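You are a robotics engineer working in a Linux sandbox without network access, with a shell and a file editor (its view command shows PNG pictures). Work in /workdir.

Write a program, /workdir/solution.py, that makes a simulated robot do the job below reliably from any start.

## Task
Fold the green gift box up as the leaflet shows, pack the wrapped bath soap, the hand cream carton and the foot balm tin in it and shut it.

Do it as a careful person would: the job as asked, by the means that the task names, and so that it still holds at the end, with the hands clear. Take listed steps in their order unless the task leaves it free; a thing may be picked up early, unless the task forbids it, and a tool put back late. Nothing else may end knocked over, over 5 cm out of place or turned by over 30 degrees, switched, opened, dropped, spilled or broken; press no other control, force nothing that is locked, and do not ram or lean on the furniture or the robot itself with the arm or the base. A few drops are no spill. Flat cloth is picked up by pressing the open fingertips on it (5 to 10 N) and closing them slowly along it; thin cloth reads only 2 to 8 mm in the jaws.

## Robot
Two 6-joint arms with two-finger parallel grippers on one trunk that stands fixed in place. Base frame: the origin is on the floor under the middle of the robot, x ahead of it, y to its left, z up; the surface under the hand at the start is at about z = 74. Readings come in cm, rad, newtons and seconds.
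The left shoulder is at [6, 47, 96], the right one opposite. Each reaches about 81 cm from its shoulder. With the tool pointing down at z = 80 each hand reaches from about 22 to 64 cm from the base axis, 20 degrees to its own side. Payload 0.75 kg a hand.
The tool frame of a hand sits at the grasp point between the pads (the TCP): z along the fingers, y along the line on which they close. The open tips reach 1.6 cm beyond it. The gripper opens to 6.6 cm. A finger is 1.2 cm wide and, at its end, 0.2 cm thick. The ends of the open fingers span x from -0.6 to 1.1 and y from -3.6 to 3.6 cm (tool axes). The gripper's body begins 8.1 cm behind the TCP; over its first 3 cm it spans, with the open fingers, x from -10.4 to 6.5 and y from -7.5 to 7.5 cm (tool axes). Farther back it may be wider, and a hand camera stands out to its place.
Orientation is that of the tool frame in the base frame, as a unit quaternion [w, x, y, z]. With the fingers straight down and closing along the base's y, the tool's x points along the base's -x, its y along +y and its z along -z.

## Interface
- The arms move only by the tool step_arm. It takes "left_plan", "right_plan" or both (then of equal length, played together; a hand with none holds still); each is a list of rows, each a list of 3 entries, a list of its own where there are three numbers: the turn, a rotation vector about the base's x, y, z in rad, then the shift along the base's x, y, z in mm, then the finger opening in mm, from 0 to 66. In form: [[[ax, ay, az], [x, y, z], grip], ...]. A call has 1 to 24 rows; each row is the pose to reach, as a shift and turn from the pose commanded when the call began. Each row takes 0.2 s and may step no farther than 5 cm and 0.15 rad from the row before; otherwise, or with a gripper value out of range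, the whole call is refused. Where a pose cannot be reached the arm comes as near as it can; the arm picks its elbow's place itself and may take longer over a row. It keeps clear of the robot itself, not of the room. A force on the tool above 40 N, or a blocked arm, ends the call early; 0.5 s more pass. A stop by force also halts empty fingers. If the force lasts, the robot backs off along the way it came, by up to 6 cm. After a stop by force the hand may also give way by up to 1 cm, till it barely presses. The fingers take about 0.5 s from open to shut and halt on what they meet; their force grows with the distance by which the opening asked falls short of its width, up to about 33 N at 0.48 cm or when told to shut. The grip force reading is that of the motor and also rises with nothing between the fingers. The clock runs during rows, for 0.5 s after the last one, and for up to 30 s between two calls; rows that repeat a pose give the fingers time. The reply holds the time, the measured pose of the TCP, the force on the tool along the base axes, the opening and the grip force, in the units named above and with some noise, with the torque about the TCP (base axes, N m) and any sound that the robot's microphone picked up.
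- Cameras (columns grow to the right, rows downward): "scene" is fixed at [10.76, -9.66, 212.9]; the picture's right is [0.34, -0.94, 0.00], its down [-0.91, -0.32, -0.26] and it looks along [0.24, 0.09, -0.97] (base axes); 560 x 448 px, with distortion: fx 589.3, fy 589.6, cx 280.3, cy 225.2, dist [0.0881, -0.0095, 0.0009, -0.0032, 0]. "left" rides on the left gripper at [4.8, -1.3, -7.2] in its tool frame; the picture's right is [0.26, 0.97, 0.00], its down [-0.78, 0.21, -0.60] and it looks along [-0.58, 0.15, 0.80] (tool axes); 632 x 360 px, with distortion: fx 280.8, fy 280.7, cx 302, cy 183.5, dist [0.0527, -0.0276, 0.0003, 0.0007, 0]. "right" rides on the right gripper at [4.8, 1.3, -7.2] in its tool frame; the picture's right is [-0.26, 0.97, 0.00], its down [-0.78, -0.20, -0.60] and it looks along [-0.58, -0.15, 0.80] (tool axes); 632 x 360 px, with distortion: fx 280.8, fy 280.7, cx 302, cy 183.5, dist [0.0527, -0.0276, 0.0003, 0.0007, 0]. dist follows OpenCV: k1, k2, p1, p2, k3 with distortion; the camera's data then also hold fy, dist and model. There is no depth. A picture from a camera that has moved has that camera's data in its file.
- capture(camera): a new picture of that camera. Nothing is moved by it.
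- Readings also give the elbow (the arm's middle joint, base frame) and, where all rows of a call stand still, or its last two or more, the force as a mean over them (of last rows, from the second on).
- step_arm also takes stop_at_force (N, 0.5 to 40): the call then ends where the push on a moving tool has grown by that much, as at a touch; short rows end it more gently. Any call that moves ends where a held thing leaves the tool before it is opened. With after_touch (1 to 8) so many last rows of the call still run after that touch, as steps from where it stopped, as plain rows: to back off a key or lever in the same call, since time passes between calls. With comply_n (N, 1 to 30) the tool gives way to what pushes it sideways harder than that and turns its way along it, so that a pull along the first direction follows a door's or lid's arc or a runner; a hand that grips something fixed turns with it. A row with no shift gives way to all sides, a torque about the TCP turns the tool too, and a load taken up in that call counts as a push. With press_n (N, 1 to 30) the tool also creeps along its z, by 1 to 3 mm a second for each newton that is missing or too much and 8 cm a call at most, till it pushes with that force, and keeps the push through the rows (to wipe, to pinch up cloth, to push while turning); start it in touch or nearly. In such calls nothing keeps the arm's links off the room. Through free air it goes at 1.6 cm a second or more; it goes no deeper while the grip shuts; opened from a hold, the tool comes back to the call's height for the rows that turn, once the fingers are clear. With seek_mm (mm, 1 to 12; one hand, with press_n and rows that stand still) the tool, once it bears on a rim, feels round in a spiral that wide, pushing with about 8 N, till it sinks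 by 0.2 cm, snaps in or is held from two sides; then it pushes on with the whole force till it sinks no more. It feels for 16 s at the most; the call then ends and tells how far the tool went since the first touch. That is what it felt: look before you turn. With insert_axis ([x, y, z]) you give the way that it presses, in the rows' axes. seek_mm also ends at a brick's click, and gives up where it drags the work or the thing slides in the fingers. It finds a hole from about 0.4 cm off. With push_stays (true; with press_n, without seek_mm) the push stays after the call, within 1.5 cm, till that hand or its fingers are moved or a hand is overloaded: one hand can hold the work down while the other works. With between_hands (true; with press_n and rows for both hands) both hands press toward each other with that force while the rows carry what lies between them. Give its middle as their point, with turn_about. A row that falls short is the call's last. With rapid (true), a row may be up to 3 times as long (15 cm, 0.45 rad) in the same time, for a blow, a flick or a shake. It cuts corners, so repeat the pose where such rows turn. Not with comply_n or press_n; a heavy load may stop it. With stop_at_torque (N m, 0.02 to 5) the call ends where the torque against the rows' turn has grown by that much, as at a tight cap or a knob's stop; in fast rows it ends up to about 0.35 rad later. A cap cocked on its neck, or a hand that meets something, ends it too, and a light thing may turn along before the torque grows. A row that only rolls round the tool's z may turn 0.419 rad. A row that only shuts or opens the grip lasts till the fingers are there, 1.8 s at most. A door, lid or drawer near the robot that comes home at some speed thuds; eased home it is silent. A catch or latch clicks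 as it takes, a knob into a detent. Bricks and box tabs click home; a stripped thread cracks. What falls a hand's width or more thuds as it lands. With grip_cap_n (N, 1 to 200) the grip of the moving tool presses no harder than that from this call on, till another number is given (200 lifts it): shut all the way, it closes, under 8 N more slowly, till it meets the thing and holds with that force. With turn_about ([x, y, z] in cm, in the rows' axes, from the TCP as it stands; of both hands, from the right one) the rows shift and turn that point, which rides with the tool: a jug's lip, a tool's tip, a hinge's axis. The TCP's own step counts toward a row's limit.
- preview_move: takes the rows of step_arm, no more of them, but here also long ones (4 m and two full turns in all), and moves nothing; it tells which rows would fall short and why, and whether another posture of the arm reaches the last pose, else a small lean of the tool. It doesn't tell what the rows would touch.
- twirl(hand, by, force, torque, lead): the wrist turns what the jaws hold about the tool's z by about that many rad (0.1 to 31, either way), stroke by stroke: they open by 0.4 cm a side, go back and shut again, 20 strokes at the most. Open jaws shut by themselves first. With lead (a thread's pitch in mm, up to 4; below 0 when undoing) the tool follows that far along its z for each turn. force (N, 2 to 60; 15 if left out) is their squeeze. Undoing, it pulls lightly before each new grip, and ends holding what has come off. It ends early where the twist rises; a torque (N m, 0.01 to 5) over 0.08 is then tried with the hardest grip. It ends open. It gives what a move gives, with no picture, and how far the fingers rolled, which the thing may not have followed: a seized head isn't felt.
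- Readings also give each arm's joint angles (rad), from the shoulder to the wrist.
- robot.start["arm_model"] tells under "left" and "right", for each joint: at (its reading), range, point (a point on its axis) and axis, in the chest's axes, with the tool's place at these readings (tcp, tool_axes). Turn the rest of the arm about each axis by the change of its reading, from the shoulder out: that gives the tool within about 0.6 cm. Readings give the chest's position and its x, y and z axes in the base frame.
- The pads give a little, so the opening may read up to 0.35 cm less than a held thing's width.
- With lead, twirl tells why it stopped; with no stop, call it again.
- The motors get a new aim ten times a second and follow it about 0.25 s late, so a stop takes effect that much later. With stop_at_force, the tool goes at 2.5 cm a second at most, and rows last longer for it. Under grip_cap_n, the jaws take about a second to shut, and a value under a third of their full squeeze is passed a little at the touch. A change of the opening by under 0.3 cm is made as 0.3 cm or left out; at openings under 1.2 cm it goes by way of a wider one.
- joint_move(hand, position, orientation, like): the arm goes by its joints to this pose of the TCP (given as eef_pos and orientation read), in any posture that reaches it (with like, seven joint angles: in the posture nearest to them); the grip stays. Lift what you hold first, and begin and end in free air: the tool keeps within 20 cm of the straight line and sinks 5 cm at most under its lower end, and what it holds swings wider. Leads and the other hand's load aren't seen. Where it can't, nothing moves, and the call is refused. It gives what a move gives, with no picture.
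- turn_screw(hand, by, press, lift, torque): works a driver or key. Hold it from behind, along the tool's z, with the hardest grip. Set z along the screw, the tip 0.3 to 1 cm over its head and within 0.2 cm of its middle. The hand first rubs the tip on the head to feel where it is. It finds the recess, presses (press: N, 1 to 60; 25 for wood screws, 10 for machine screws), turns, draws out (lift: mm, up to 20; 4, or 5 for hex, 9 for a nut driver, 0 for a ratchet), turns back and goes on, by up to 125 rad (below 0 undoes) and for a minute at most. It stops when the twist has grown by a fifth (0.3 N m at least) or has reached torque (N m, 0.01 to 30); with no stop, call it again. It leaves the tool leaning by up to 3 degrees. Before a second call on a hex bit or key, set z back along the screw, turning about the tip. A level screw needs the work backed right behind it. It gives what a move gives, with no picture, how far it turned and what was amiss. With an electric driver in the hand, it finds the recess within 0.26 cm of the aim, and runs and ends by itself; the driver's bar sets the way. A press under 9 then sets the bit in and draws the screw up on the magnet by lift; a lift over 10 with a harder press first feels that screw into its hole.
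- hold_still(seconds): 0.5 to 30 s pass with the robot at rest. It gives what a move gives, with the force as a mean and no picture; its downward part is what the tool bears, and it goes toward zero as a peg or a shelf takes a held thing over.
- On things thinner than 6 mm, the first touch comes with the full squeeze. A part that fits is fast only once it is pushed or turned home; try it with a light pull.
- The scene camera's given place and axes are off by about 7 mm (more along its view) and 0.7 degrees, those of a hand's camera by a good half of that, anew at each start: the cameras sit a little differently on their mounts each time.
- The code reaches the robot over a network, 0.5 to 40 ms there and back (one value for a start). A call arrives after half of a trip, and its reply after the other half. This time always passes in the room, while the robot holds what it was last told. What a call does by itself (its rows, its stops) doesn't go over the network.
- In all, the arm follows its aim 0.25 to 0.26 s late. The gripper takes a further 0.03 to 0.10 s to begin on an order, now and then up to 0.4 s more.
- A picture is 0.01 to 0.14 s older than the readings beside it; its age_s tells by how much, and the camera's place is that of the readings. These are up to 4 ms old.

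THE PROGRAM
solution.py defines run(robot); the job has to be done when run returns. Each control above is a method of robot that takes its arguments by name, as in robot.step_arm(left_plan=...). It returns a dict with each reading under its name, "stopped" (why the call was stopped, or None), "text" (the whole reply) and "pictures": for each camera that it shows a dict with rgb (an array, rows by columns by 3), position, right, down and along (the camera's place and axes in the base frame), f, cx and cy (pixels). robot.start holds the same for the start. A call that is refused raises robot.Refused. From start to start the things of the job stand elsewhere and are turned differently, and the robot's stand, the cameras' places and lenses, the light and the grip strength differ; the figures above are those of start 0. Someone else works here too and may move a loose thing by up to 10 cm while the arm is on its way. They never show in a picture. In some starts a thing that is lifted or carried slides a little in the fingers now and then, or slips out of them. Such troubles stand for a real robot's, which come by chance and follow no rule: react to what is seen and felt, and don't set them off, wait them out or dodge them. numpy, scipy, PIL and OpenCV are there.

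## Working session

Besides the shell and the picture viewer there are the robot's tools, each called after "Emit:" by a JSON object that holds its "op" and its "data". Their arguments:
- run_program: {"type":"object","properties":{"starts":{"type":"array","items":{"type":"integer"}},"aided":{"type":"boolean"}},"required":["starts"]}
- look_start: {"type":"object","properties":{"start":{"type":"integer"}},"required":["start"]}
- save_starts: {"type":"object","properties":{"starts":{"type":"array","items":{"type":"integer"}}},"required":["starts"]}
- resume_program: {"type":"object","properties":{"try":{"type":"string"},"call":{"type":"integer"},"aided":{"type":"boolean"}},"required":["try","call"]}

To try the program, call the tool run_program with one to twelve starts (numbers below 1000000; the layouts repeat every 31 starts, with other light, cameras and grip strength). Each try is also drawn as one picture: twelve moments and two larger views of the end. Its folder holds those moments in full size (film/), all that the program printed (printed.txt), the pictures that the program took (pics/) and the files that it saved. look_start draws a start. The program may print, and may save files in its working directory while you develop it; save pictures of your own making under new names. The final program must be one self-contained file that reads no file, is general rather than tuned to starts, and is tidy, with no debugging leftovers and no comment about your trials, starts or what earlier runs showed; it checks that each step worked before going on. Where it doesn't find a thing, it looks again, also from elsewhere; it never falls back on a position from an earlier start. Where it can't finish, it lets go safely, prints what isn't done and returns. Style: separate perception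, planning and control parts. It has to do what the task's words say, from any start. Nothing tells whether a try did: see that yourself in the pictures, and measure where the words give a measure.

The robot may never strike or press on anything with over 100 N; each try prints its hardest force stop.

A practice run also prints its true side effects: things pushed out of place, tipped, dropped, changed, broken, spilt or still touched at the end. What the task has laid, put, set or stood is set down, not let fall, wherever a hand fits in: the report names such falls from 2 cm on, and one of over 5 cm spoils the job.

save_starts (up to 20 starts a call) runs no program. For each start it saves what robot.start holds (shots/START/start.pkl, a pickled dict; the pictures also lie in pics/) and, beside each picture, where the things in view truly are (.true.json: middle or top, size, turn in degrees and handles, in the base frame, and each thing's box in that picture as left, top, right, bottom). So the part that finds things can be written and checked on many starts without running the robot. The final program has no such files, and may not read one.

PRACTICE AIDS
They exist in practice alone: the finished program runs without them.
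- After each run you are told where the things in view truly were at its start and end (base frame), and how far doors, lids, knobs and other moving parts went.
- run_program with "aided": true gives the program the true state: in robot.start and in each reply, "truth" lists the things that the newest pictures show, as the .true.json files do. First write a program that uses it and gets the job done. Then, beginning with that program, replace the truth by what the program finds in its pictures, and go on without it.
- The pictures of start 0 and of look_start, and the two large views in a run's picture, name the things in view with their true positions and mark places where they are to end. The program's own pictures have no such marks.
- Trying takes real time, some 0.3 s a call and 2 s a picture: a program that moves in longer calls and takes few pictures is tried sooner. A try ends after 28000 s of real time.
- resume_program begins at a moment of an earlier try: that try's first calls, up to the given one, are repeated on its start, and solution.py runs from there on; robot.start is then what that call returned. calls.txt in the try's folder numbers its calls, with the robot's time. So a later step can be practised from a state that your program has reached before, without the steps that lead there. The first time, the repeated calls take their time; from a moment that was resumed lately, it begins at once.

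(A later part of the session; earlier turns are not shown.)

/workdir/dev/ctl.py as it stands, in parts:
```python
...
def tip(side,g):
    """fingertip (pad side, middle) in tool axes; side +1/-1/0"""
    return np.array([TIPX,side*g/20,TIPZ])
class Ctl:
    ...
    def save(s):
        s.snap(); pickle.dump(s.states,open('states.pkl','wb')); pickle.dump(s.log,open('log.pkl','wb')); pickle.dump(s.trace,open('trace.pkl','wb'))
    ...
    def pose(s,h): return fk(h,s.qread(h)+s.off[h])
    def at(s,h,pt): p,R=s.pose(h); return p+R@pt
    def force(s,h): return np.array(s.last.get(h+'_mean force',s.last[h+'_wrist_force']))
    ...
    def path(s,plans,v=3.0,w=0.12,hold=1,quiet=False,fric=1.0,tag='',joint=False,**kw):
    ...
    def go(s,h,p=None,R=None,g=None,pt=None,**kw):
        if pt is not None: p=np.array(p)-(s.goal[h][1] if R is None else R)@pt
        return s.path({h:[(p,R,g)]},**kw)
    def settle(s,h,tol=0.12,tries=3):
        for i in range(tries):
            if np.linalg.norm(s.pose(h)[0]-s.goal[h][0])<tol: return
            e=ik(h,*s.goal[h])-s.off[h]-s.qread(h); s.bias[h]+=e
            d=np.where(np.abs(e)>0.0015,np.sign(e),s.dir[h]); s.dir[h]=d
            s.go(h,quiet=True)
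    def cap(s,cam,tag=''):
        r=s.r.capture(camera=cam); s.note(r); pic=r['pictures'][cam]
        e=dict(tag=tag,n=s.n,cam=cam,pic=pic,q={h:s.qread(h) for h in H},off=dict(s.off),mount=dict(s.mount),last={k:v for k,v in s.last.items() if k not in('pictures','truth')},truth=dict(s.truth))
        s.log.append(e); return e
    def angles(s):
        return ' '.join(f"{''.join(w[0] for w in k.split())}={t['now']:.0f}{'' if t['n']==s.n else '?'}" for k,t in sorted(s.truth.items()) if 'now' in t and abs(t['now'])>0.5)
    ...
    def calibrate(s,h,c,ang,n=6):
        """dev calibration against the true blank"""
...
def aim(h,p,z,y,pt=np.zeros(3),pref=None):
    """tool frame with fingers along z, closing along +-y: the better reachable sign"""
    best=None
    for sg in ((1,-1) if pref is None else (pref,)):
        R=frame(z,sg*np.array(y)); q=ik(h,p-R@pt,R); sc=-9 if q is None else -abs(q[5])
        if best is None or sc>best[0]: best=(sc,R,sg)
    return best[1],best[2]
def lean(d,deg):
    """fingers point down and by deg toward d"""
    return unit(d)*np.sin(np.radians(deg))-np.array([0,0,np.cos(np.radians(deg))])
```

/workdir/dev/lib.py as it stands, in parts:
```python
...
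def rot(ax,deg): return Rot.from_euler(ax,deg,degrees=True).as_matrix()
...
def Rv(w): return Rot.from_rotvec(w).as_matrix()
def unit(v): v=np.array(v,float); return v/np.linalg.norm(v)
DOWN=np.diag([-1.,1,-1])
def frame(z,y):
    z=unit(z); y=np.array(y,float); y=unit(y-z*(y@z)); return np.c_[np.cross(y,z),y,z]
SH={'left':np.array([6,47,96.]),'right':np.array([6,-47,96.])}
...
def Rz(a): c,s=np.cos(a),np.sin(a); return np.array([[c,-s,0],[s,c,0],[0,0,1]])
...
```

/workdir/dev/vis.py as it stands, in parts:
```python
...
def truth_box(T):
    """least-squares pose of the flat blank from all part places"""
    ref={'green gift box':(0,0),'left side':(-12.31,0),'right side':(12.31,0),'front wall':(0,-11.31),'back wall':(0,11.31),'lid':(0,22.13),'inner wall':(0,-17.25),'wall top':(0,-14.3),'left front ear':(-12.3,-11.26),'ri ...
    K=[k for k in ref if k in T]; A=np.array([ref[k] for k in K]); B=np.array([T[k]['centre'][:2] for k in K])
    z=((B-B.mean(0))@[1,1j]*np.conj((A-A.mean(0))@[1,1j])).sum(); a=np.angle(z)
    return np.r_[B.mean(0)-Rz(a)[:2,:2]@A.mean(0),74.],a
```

View /workdir/tmp/v.png

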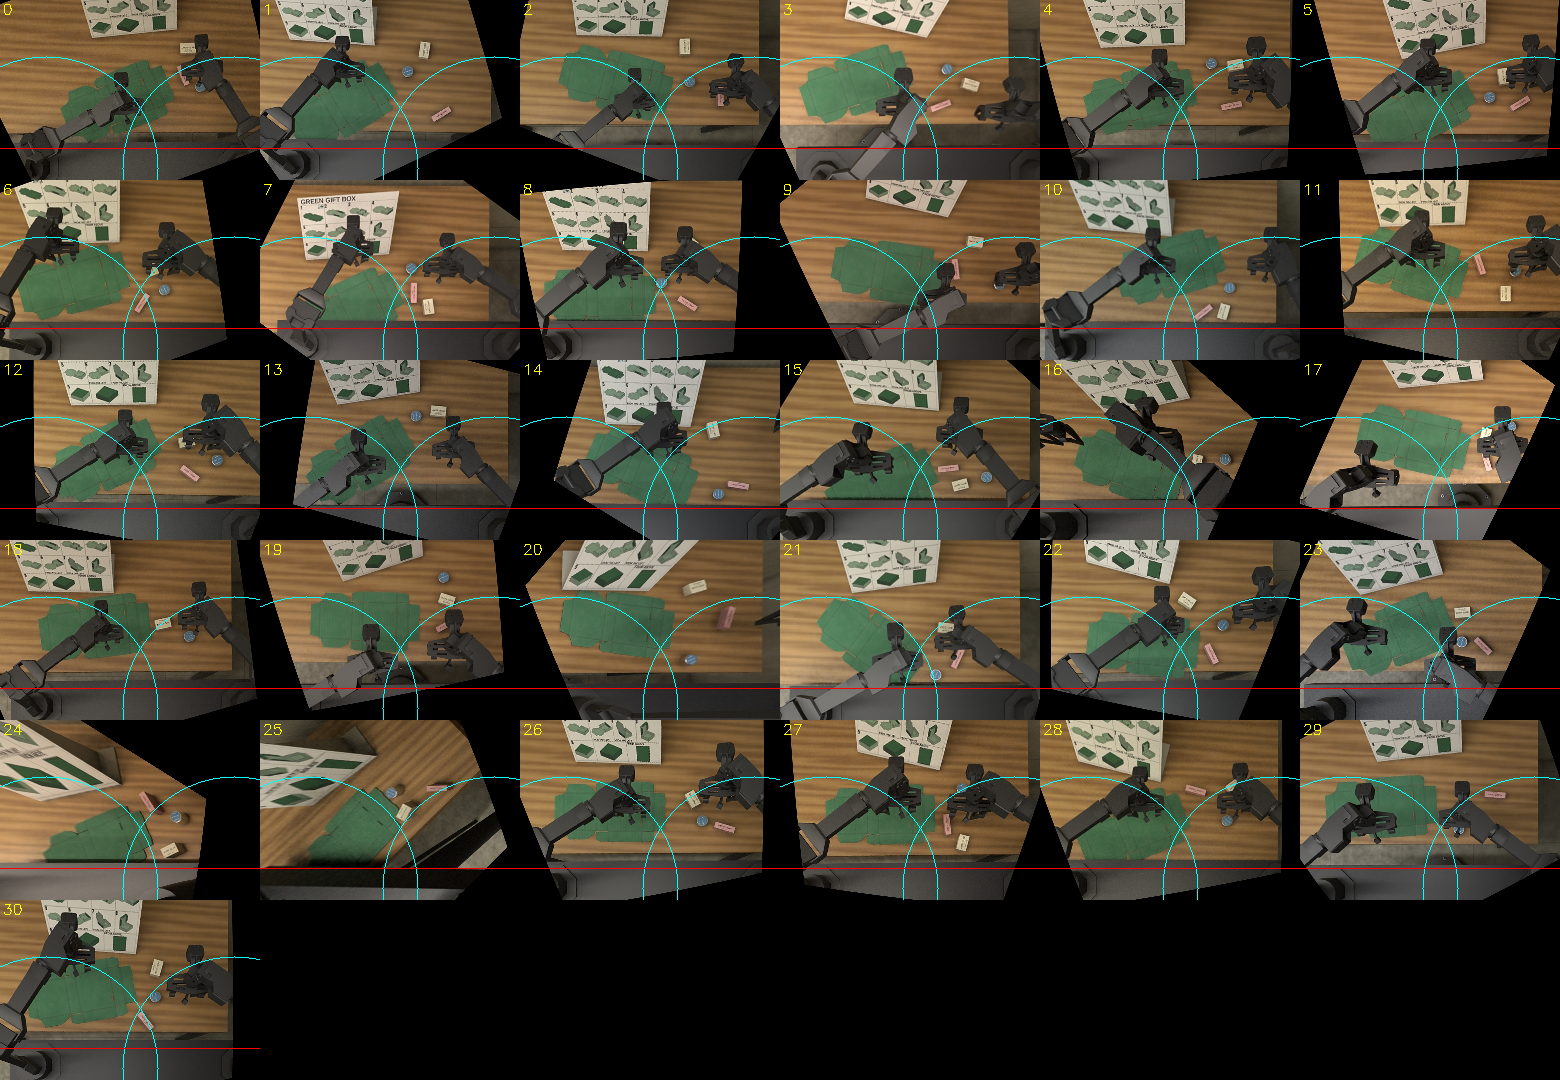

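```bash
cd /workdir; cat > dev/model.py <<'E'
from lib import *
TABLE=74.; MID=0.14
def _sym(pts): return pts+[(-x,y) for x,y in pts[::-1]]
def _mir(pts): return [(-x,y) for x,y in pts[::-1]]
_side=[(9.65,-8.32),(14.95,-8.32),(14.95,8.32),(9.65,8.32)]
_ear=[(10,8.32),(14.75,8.32),(14.75,12.4),(13.75,14.2),(10,14.2)]
_earf=[(x,-y) for x,y in _ear[::-1]]
_wing=[(9.15,14.5),(10,14.8),(11,15.3),(12,16.6),(13,18.3),(13.55,19.5),(13.55,28.1),(9.15,29.7)]
# name: parent, point on the crease, outward direction, outline (anticlockwise)
PANELS={
 'floor':(None,(0,0),(0,0),_sym([(9.65,-8.65),(9.65,8.65)])),
 'right side':('floor',(9.65,0),(1,0),_side),'left side':('floor',(-9.65,0),(-1,0),_mir(_side)),
 'right back ear':('right side',(12.3,8.32),(0,1),_ear),'left back ear':('left side',(-12.3,8.32),(0,1),_mir(_ear)),
 'right front ear':('right side',(12.3,-8.32),(0,-1),_earf),'left front ear':('left side',(-12.3,-8.32),(0,-1),_mir(_earf)),
 'front wall':('floor',(0,-8.65),(0,-1),_sym([(9.65,-13.96),(9.65,-8.65)])),
 'wall top':('front wall',(0,-13.96),(0,-1),_sym([(9.2,-14.63),(9.2,-13.96)])),
 'inner wall':('wall top',(0,-14.63),(0,-1),_sym([(8.75,-19.65),(9.15,-14.63)])),
 'back wall':('floor',(0,8.65),(0,1),_sym([(9.65,8.65),(9.65,13.96)])),
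 'lid':('back wall',(0,13.96),(0,1),_sym([(9.15,13.96),(9.15,30.28)])),
 'right lid wing':('lid',(9.15,23.5),(1,0),_wing),'left lid wing':('lid',(-9.15,23.5),(-1,0),_mir(_wing)),
 'lid flap':('lid',(0,30.28),(0,1),_sym([(8.6,30.28),(7.35,34.87)]))}
class Box:
    def __init__(s,c,a,ang=None):
        s.c=np.r_[c[:2],TABLE]; s.a=a; s.R=Rz(a); s.ang={k:0. for k in PANELS}; s.ang.update(ang or {})
    def P(s,x,y,z=0): return s.c+s.R@[x,y,z]
    def D(s,x,y,z=0): return s.R@[x,y,z]
    def L(s,p): return s.R.T@(p-s.c)
    def frames(s):
        F={}
        for k,(par,o,u,_) in PANELS.items():
            if par is None: F[k]=(s.R,s.P(0,0,MID)); continue
            R0,t0=F[par]; R=Rv(np.array([u[1],-u[0],0.])*np.radians(s.ang[k])); o=np.r_[o,0.]
            F[k]=(R0@R,t0+R0@(o-R@o))
        return F
    def on(s,k,x,y,z=0): R,t=s.frames()[k]; return t+R@[x,y,z]
def true_box(T):
    b=T['green gift box']; n=b.get('n'); ang={k:T[k]['now'] for k in PANELS if k in T and 'now' in T[k]}
    B=Box((0,0),0,ang); A=[(0,0)]; C=[b['centre'][:2]]
    for k in ang:
        if T[k].get('n')!=n or 'wing' in k: continue
        o=np.array(PANELS[k][3]); m=(o.min(0)+o.max(0))/2
        par=PANELS[k][0]
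        if par!='floor' and (par not in T or T[par].get('n')!=n): continue
        A.append(B.on(k,*m)[:2]); C.append(T[k]['centre'][:2])
    A=np.array(A);C=np.array(C); a=np.radians(b['yaw'])
    if len(A)>3:
        a2=np.angle(((C-C.mean(0))@[1,1j]*np.conj((A-A.mean(0))@[1,1j])).sum()); a=a+np.clip(a2-a,-0.009,0.009)
    return Box(np.array(b['centre'][:2]),a,ang)
E
cat > dev/skills.py <<'E'
from ctl import *
from model import *
UP=np.array([0,0,1.])
def look(a,tag='',cam='scene'):
    a.cap(cam,tag); B=true_box(a.truth); print(f'  #{a.n} {tag}:',a.angles(),'| box',B.c[:2],round(np.degrees(B.a),1),a.truth['green gift box']['centre'][2],a.truth['green gift box']['tilt']); return B
def gap(a,h): return a.last[h+'_finger_gap']*10
def rise(a,h,z=86,g=None):
    p=a.goal[h][0]
    if p[2]<z: a.go(h,np.r_[p[:2],z],g=g,quiet=True,hold=0)
def park(a,h):
    rise(a,h,88); s=1 if h=='left' else -1
    a.go(h,[33,s*42,100],rot('z',0)@DOWN,66,joint=True,quiet=True,v=4.5,hold=0)
def drag(a,h,B,B2,at=(0,0),press=0.7):
    p=B.P(*at); d=unit((p-SH[h])*[1,1,0]); far=max(np.linalg.norm((b.P(*at)-SH[h])[:2]) for b in(B,B2)); L=np.clip((far-52)*2.2,0,40)
    R,_=aim(h,p,lean(d,L),np.cross(UP,d)); t=tip(0,0)
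    a.go(h,p+8*UP,R,66,pt=t,joint=True,quiet=True); a.go(h,p+UP,pt=t,quiet=True); a.go(h,p+(0.28-press)*UP,pt=t,v=0.6,quiet=True)
    p0=a.at(h,t); R0=a.pose(h)[1]; T=B2.R@B.R.T; want=B2.P(*B.L(p0)); aimp=want.copy(); aimp[2]=TABLE+0.28-press; R1=T@R
    a.go(h,aimp,R1,pt=t,v=1.2,w=0.04,tag='drag')
    e=want-a.at(h,t); e[2]=0; a.go(h,aimp+e,pt=t,v=1,tag='drag')
    q=a.at(h,t); a.go(h,q+UP*1.5,pt=t,v=1,quiet=True,hold=0); rise(a,h)
def crease(a,h,B,name,along,r,tilts=(42,42,30),over=2.3,press=2.0,cap=14,dbg=True):
    _,o,u,_=PANELS[name]; O=B.P(*o)+B.D(abs(u[1]),abs(u[0]))*along; u=B.D(*u)
    R0,sg=aim(h,O+3*u,lean(-u,2.5),u); Rt=lambda l:frame(lean(u,l),sg*u); P=lambda g:tip(-sg,g)
    def st(tag):
        if not dbg: return
        g=gap(a,h); p,R=a.pose(h); gf=a.last[h+'_grasp_force']; F=a.force(h); a.cap(h,tag); b=true_box(a.truth); Ob=b.P(*o)
        print('   ',a.n,tag,a.truth[name]['now'],*[np.array([(p+R@tip(s,g)-Ob)@u,(p+R@tip(s,g))[2]-74]) for s in(-sg,sg)],round(g),gf,F.round(),b.c[:2],round(np.degrees(b.a),1))
    d=min(6.6-r-0.55,1.0)
    a.go(h,O-d*u+8*UP,R0,66,pt=P(66),joint=True,quiet=True); a.go(h,O-d*u+UP,pt=P(66),quiet=True); a.settle(h)
    for i,l in enumerate(tilts):
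        last=i==len(tilts)-1
        a.go(h,O-(d+0.3)*u-press*UP*(0.5 if i else 1),pt=P(66),v=0.6,quiet=True,grip_cap_n=200 if i==0 else cap,hold=0)
        if last:
            a.go(h,O-(d+0.5)*u-press*UP,Rt(10),32,pt=P(32),v=0.5,w=0.06,quiet=True,hold=1); st('half')
            a.go(h,O-(d+0.5)*u-(press+0.3)*UP,Rt(l),20,pt=P(20),v=0.5,w=0.06,quiet=True,hold=0)
            a.go(h,O-(d+0.5)*u-(press+0.3)*UP,None,0,pt=P(12),v=0.3,quiet=True,hold=8); st('over')
            q=a.at(h,P(gap(a,h))); a.go(h,q+0.8*UP-0.5*u,Rt(0),66,pt=P(66),v=0.6,w=0.08,quiet=True); rise(a,h); st('up'); break
        a.go(h,g=0 if i else round(r*10+3),hold=6 if i else 1,quiet=True); st('shut'); g=gap(a,h)
        q=a.at(h,P(g)); q[2]=TABLE; g=g-6
        a.go(h,q-0.6*u-(press+0.3)*UP,Rt(8),0,pt=P(g),v=0.5,w=0.06,quiet=True,hold=0,grip_cap_n=cap)
        a.go(h,q-0.3*u-(press+0.3)*UP,Rt(l),0,pt=P(g-2),v=0.5,w=0.08,quiet=True,hold=2); st('tilt')
        O=a.at(h,P(gap(a,h))); O[2]=TABLE; d=over if i==len(tilts)-2 else 0.7
        a.go(h,O-0.3*u+0.8*UP,None,66,pt=P(66),v=1,quiet=True,hold=0); st('open')
        a.go(h,O-d*u+0.8*UP,R0,66,pt=P(66),v=1,quiet=True,hold=0); st('back')
E
cat > solution.py <<'E'
import sys; sys.path.insert(0,'/workdir/dev')
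from skills import *
def run(robot):
  a=Ctl(robot)
  try:
    c,ang=truth_box(a.truth)
    park(a,'right'); a.calibrate('left',c,ang); park(a,'left'); a.calibrate('right',Box(c,ang).P(0,0),ang); park(a,'right'); B=look(a,'cal')
    drag(a,'left',B,Box((38.5,18),0),at=(0,5)); B=look(a,'dragged')
    crease(a,'left',B,'right side',5,5.3); B=look(a,'far')
  finally: a.save()
E
```

```text
(no output)
```

Emit:
{"op": "run_program", "data": {"starts": [26], "aided": true}}

```text
start 26: the program ran to its end; ended at 104 s after 69 calls; force stops 1, the hardest at 40 N; side effects: none; picture: runs/024_start26/film.png
truly, at the start (base frame, cm): green gift box middle [43.5, 16.5, 74.1], turned 0.0 degrees; wrapped bath soap middle [48.9, -17.0, 75.1], turned -152.0 degrees; green gift box inside top [43.5, 16.7, 74.3], turned 0.0 degrees; hand cream carton middle [35.0, -32.4, 75.1], turned 73.0 degrees; foot balm tin middle [38.2, -21.6, 75.1], turned 2.0 degrees; green gift box left front ear middle [31.2, 5.3, 74.1], turned to -0.0 degrees (shut 90.0, open 0.0); green gift box left side middle [31.2, 16.6, 74.1], turned to 0.0 degrees (shut 90.0, open 0.0); green gift box front wall middle [43.5, 5.2, 74.1], turned to -0.0 degrees (shut 90.0, open 0.0); green gift box wall top middle [43.4, 2.2, 74.1], turned to -0.0 degrees (shut 90.0, open 0.0); green gift box inner wall middle [43.4, -0.8, 74.1], turned to -0.0 degrees (shut 90.0, open 0.0); green gift box left back ear middle [31.3, 27.9, 74.1], turned to 0.0 degrees (shut 90.0, open 0.0); green gift box back wall middle [43.6, 27.8, 74.1], turned to -0.0 degrees (shut 90.0, open 0.0); green gift box right front ear middle [55.8, 5.1, 74.1], turned to -0.0 degrees (shut 90.0, open 0.0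); green gift box right side middle [55.9, 16.4, 74.1], turned to 0.0 degrees (shut 90.0, open 0.0); green gift box right back ear middle [55.9, 27.7, 74.1], turned to 0.0 degrees (shut 90.0, open 0.0); green gift box left lid wing middle [32.5, 39.1, 74.1], turned to 0.0 degrees (shut 90.0, open 0.0)
truly, at the end (base frame, cm): green gift box middle [42.2, 15.6, 74.1], turned 1.0 degrees; wrapped bath soap middle [48.9, -17.0, 75.1], turned -152.0 degrees; green gift box inside top [42.2, 15.7, 74.3], turned 1.0 degrees; hand cream carton middle [35.0, -32.4, 75.1], turned 73.0 degrees; foot balm tin middle [38.2, -21.6, 75.1], turned 2.0 degrees; green gift box right back ear middle [54.2, 27.1, 74.3], turned to 0.6 degrees (shut 90.0, open 0.0); green gift box right side middle [54.5, 15.8, 74.3], turned to 2.2 degrees (shut 90.0, open 0.0); green gift box back wall middle [41.9, 26.9, 74.1], turned to 0.0 degrees (shut 90.0, open 0.0); green gift box right lid wing middle [52.9, 38.3, 74.2], turned to 0.1 degrees (shut 90.0, open 0.0); green gift box right front ear middle [54.7, 4.6, 74.3], turned to 0.3 degrees (shut 90.0, open 0.0); leaflet middle [77.2, 19.2, 87.3], turned -92.0 degrees; green gift box lid middle [41.7, 37.7, 74.1], turned to -0.0 degrees (shut 90.0, open 0.0); green gift box front wall middle [42.5, 4.2, 74.2], turned to 0.1 degrees (shut 90.0, open 0.0); green gift box wall top middle [42.5, 1.3, 74.2], turned to -0.1 degrees (shut 90.0, open 0.0); green gift box left back ear middle [29.6, 26.5, 74.2], turned to 0.2 degrees (shut 90.0, open 0.0); green gift box left side middle [29.9, 15.3, 74.2], turned to 0.1 degrees (shut 90.0, open 0.0)
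truly, parts that move: green gift box left front ear turns from 90 (shut) to 0 (open) degrees: -0 at the start, -0 to -0 on the way, -0 at the end; green gift box left side turns from 90 (shut) to 0 (open) degrees: 0 at the start, 0 to 0.2 on the way, 0.1 at the end; green gift box front wall turns from 90 (shut) to 0 (open) degrees: -0 at the start, -0 to 0.6 on the way, 0.1 at the end; green gift box wall top turns from 90 (shut) to 0 (open) degrees: -0 at the start, -0.1 to -0 on the way, -0.1 at the end; green gift box inner wall turns from 90 (shut) to 0 (open) degrees: -0 at the start, -0 to -0 on the way, -0 at the end; green gift box left back ear turns from 90 (shut) to 0 (open) degrees: 0 at the start, 0 to 0.2 on the way, 0.2 at the end; green gift box back wall turns from 90 (shut) to 0 (open) degrees: -0 at the start, -0 to 0.3 on the way, 0 at the end; green gift box right front ear turns from 90 (shut) to 0 (open) degrees: -0 at the start, -0 to 0.4 on the way, 0.3 at the end
  1.04] r[-0.9 -1.1  0.4] F[-1.  0. 12.] g0.0/7.9  ['stops so far: 1, the hardest at 40 N']
    45 tilt 0.1 [-0.19  0.46] [-0.19  0.46] 0 7.9 [-1.  0. 12.] [42.2 16.7] 0.2
#46  l d[-0.3   0.1  -0.18] r[-0.4  0.3  0.4] F[-1. -1. -2.] g6.55/0.1  ['stops so far: 1, the hardest at 40 N']
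    47 open 0.2 [-0.08  0.64] [4.81 5.  ] 66 0.1 [-1. -1. -2.] [41.5 16.7] 1.0
#48  l d[ 0.05  0.26 -0.17] r[ 0.4 -0.2  0.5] F[-4.  3.  2.] g6.55/0.0  ['stops so far: 1, the hardest at 40 N']
    49 back 0.2 [-0.01  0.62] [6.53 0.36] 66 0.0 [-4.  3.  2.] [41.4 16.7] 1.1
#50  l d[0.4  0.29 1.61] r[ 0.1 -0.2  0.2] F[-2.  3. 23.] g6.59/1.3  ['stops so far: 1, the hardest at 40 N']
#51  l d[0.3  0.03 1.63] r[-0.  -0.1  0.2] F[-10.   5.  22.] g5.11/12.4  ['stops so far: 1, the hardest at 40 N']
    52 shut 0.3 [0.16 0.59] [5.27 0.38] 51 12.4 [-10.   5.  22.] [41.9 16.5] 0.8
#53  l d[ 1.13 -0.13  3.04] r[-0.9 -1.7  0.4] F[-4.  2. 23.] g4.97/13.2  ['stops so far: 1, the hardest at 40 N']
#54  l d[ 0.57 -0.64  1.35] r[-0.5 -1.4 -0. ] F[-3.  1. 14.] g0.0/17.7  ['stops so far: 1, the hardest at 40 N']
    55 tilt 0.3 [-0.34  0.51] [-0.34  0.51] 0 17.7 [-3.  1. 14.] [44.3 15.7] 1.5
#56  l d[-0.28  0.16 -0.18] r[-0.1  0.5  0.2] F[-2.  1. -3.] g6.59/0.0  ['stops so far: 1, the hardest at 40 N']
    57 open 0.2 [-0.34  0.64] [4.59 5.01] 66 0.0 [-2.  1. -3.] [43.7 15.8] 2.0
#58  l d[-0.04  0.2  -0.18] r[0.4 0.2 0.1] F[-7.  4.  2.] g6.59/0.1  ['stops so far: 1, the hardest at 40 N']
    59 back 0.2 [-1.18  0.63] [5.4  0.32] 66 0.1 [-7.  4.  2.] [42.8 15.8] 1.9
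#60  l d[0.35 0.17 1.65] r[ 0.  -0.3  0.2] F[-2.  2. 21.] g6.59/0.9  ['stops so far: 1, the hardest at 40 N']
#61  l d[2.07 0.25 3.  ] r[-1.6 -3.4  1. ] F[ 4.  2. 15.] g5.4/9.8  ['stops so far: 1, the hardest at 40 N']
    62 half 16.4 [-0.53  0.66] [4.72 1.91] 54 9.8 [ 4.  2. 15.] [42.8 15.7] 1.9
#63  l d[ 1.53 -0.09  2.9 ] r[-1.7 -2.7  1.2] F[-3.  3. 20.] g1.87/0.1  ['stops so far: 1, the hardest at 40 N']
#64  l d[ 1.46 -0.25  2.55] r[-1.6 -2.4  0.6] F[ 1.  1. 14.] g0.0/1.6  ['stops so far: 1, the hardest at 40 N']
    65 over 2.2 [-0.51  0.58] [-0.51  0.58] 0 1.6 [ 1.  1. 14.] [43.7 15.3] 1.7
#66  l d[-0.28  0.22 -0.26] r[0.3 0.4 0.1] F[-8.  3.  1.] g6.59/0.1  ['stops so far: 1, the hardest at 40 N']
#67  l d[-0.37  0.2  -0.52] r[0.3 0.6 0.2] F[ 0.  0. -2.] g6.59/0.0  ['stops so far: 1, the hardest at 40 N']
    68 up 2.2 [0.11 9.92] [6.69 9.85] 66 0.0 [ 0.  0. -2.] [42.2 15.6] 1.3
  #69 far: rbe=1 rs=2 | box [42.2 15.6] 1.3 74.1 0
```

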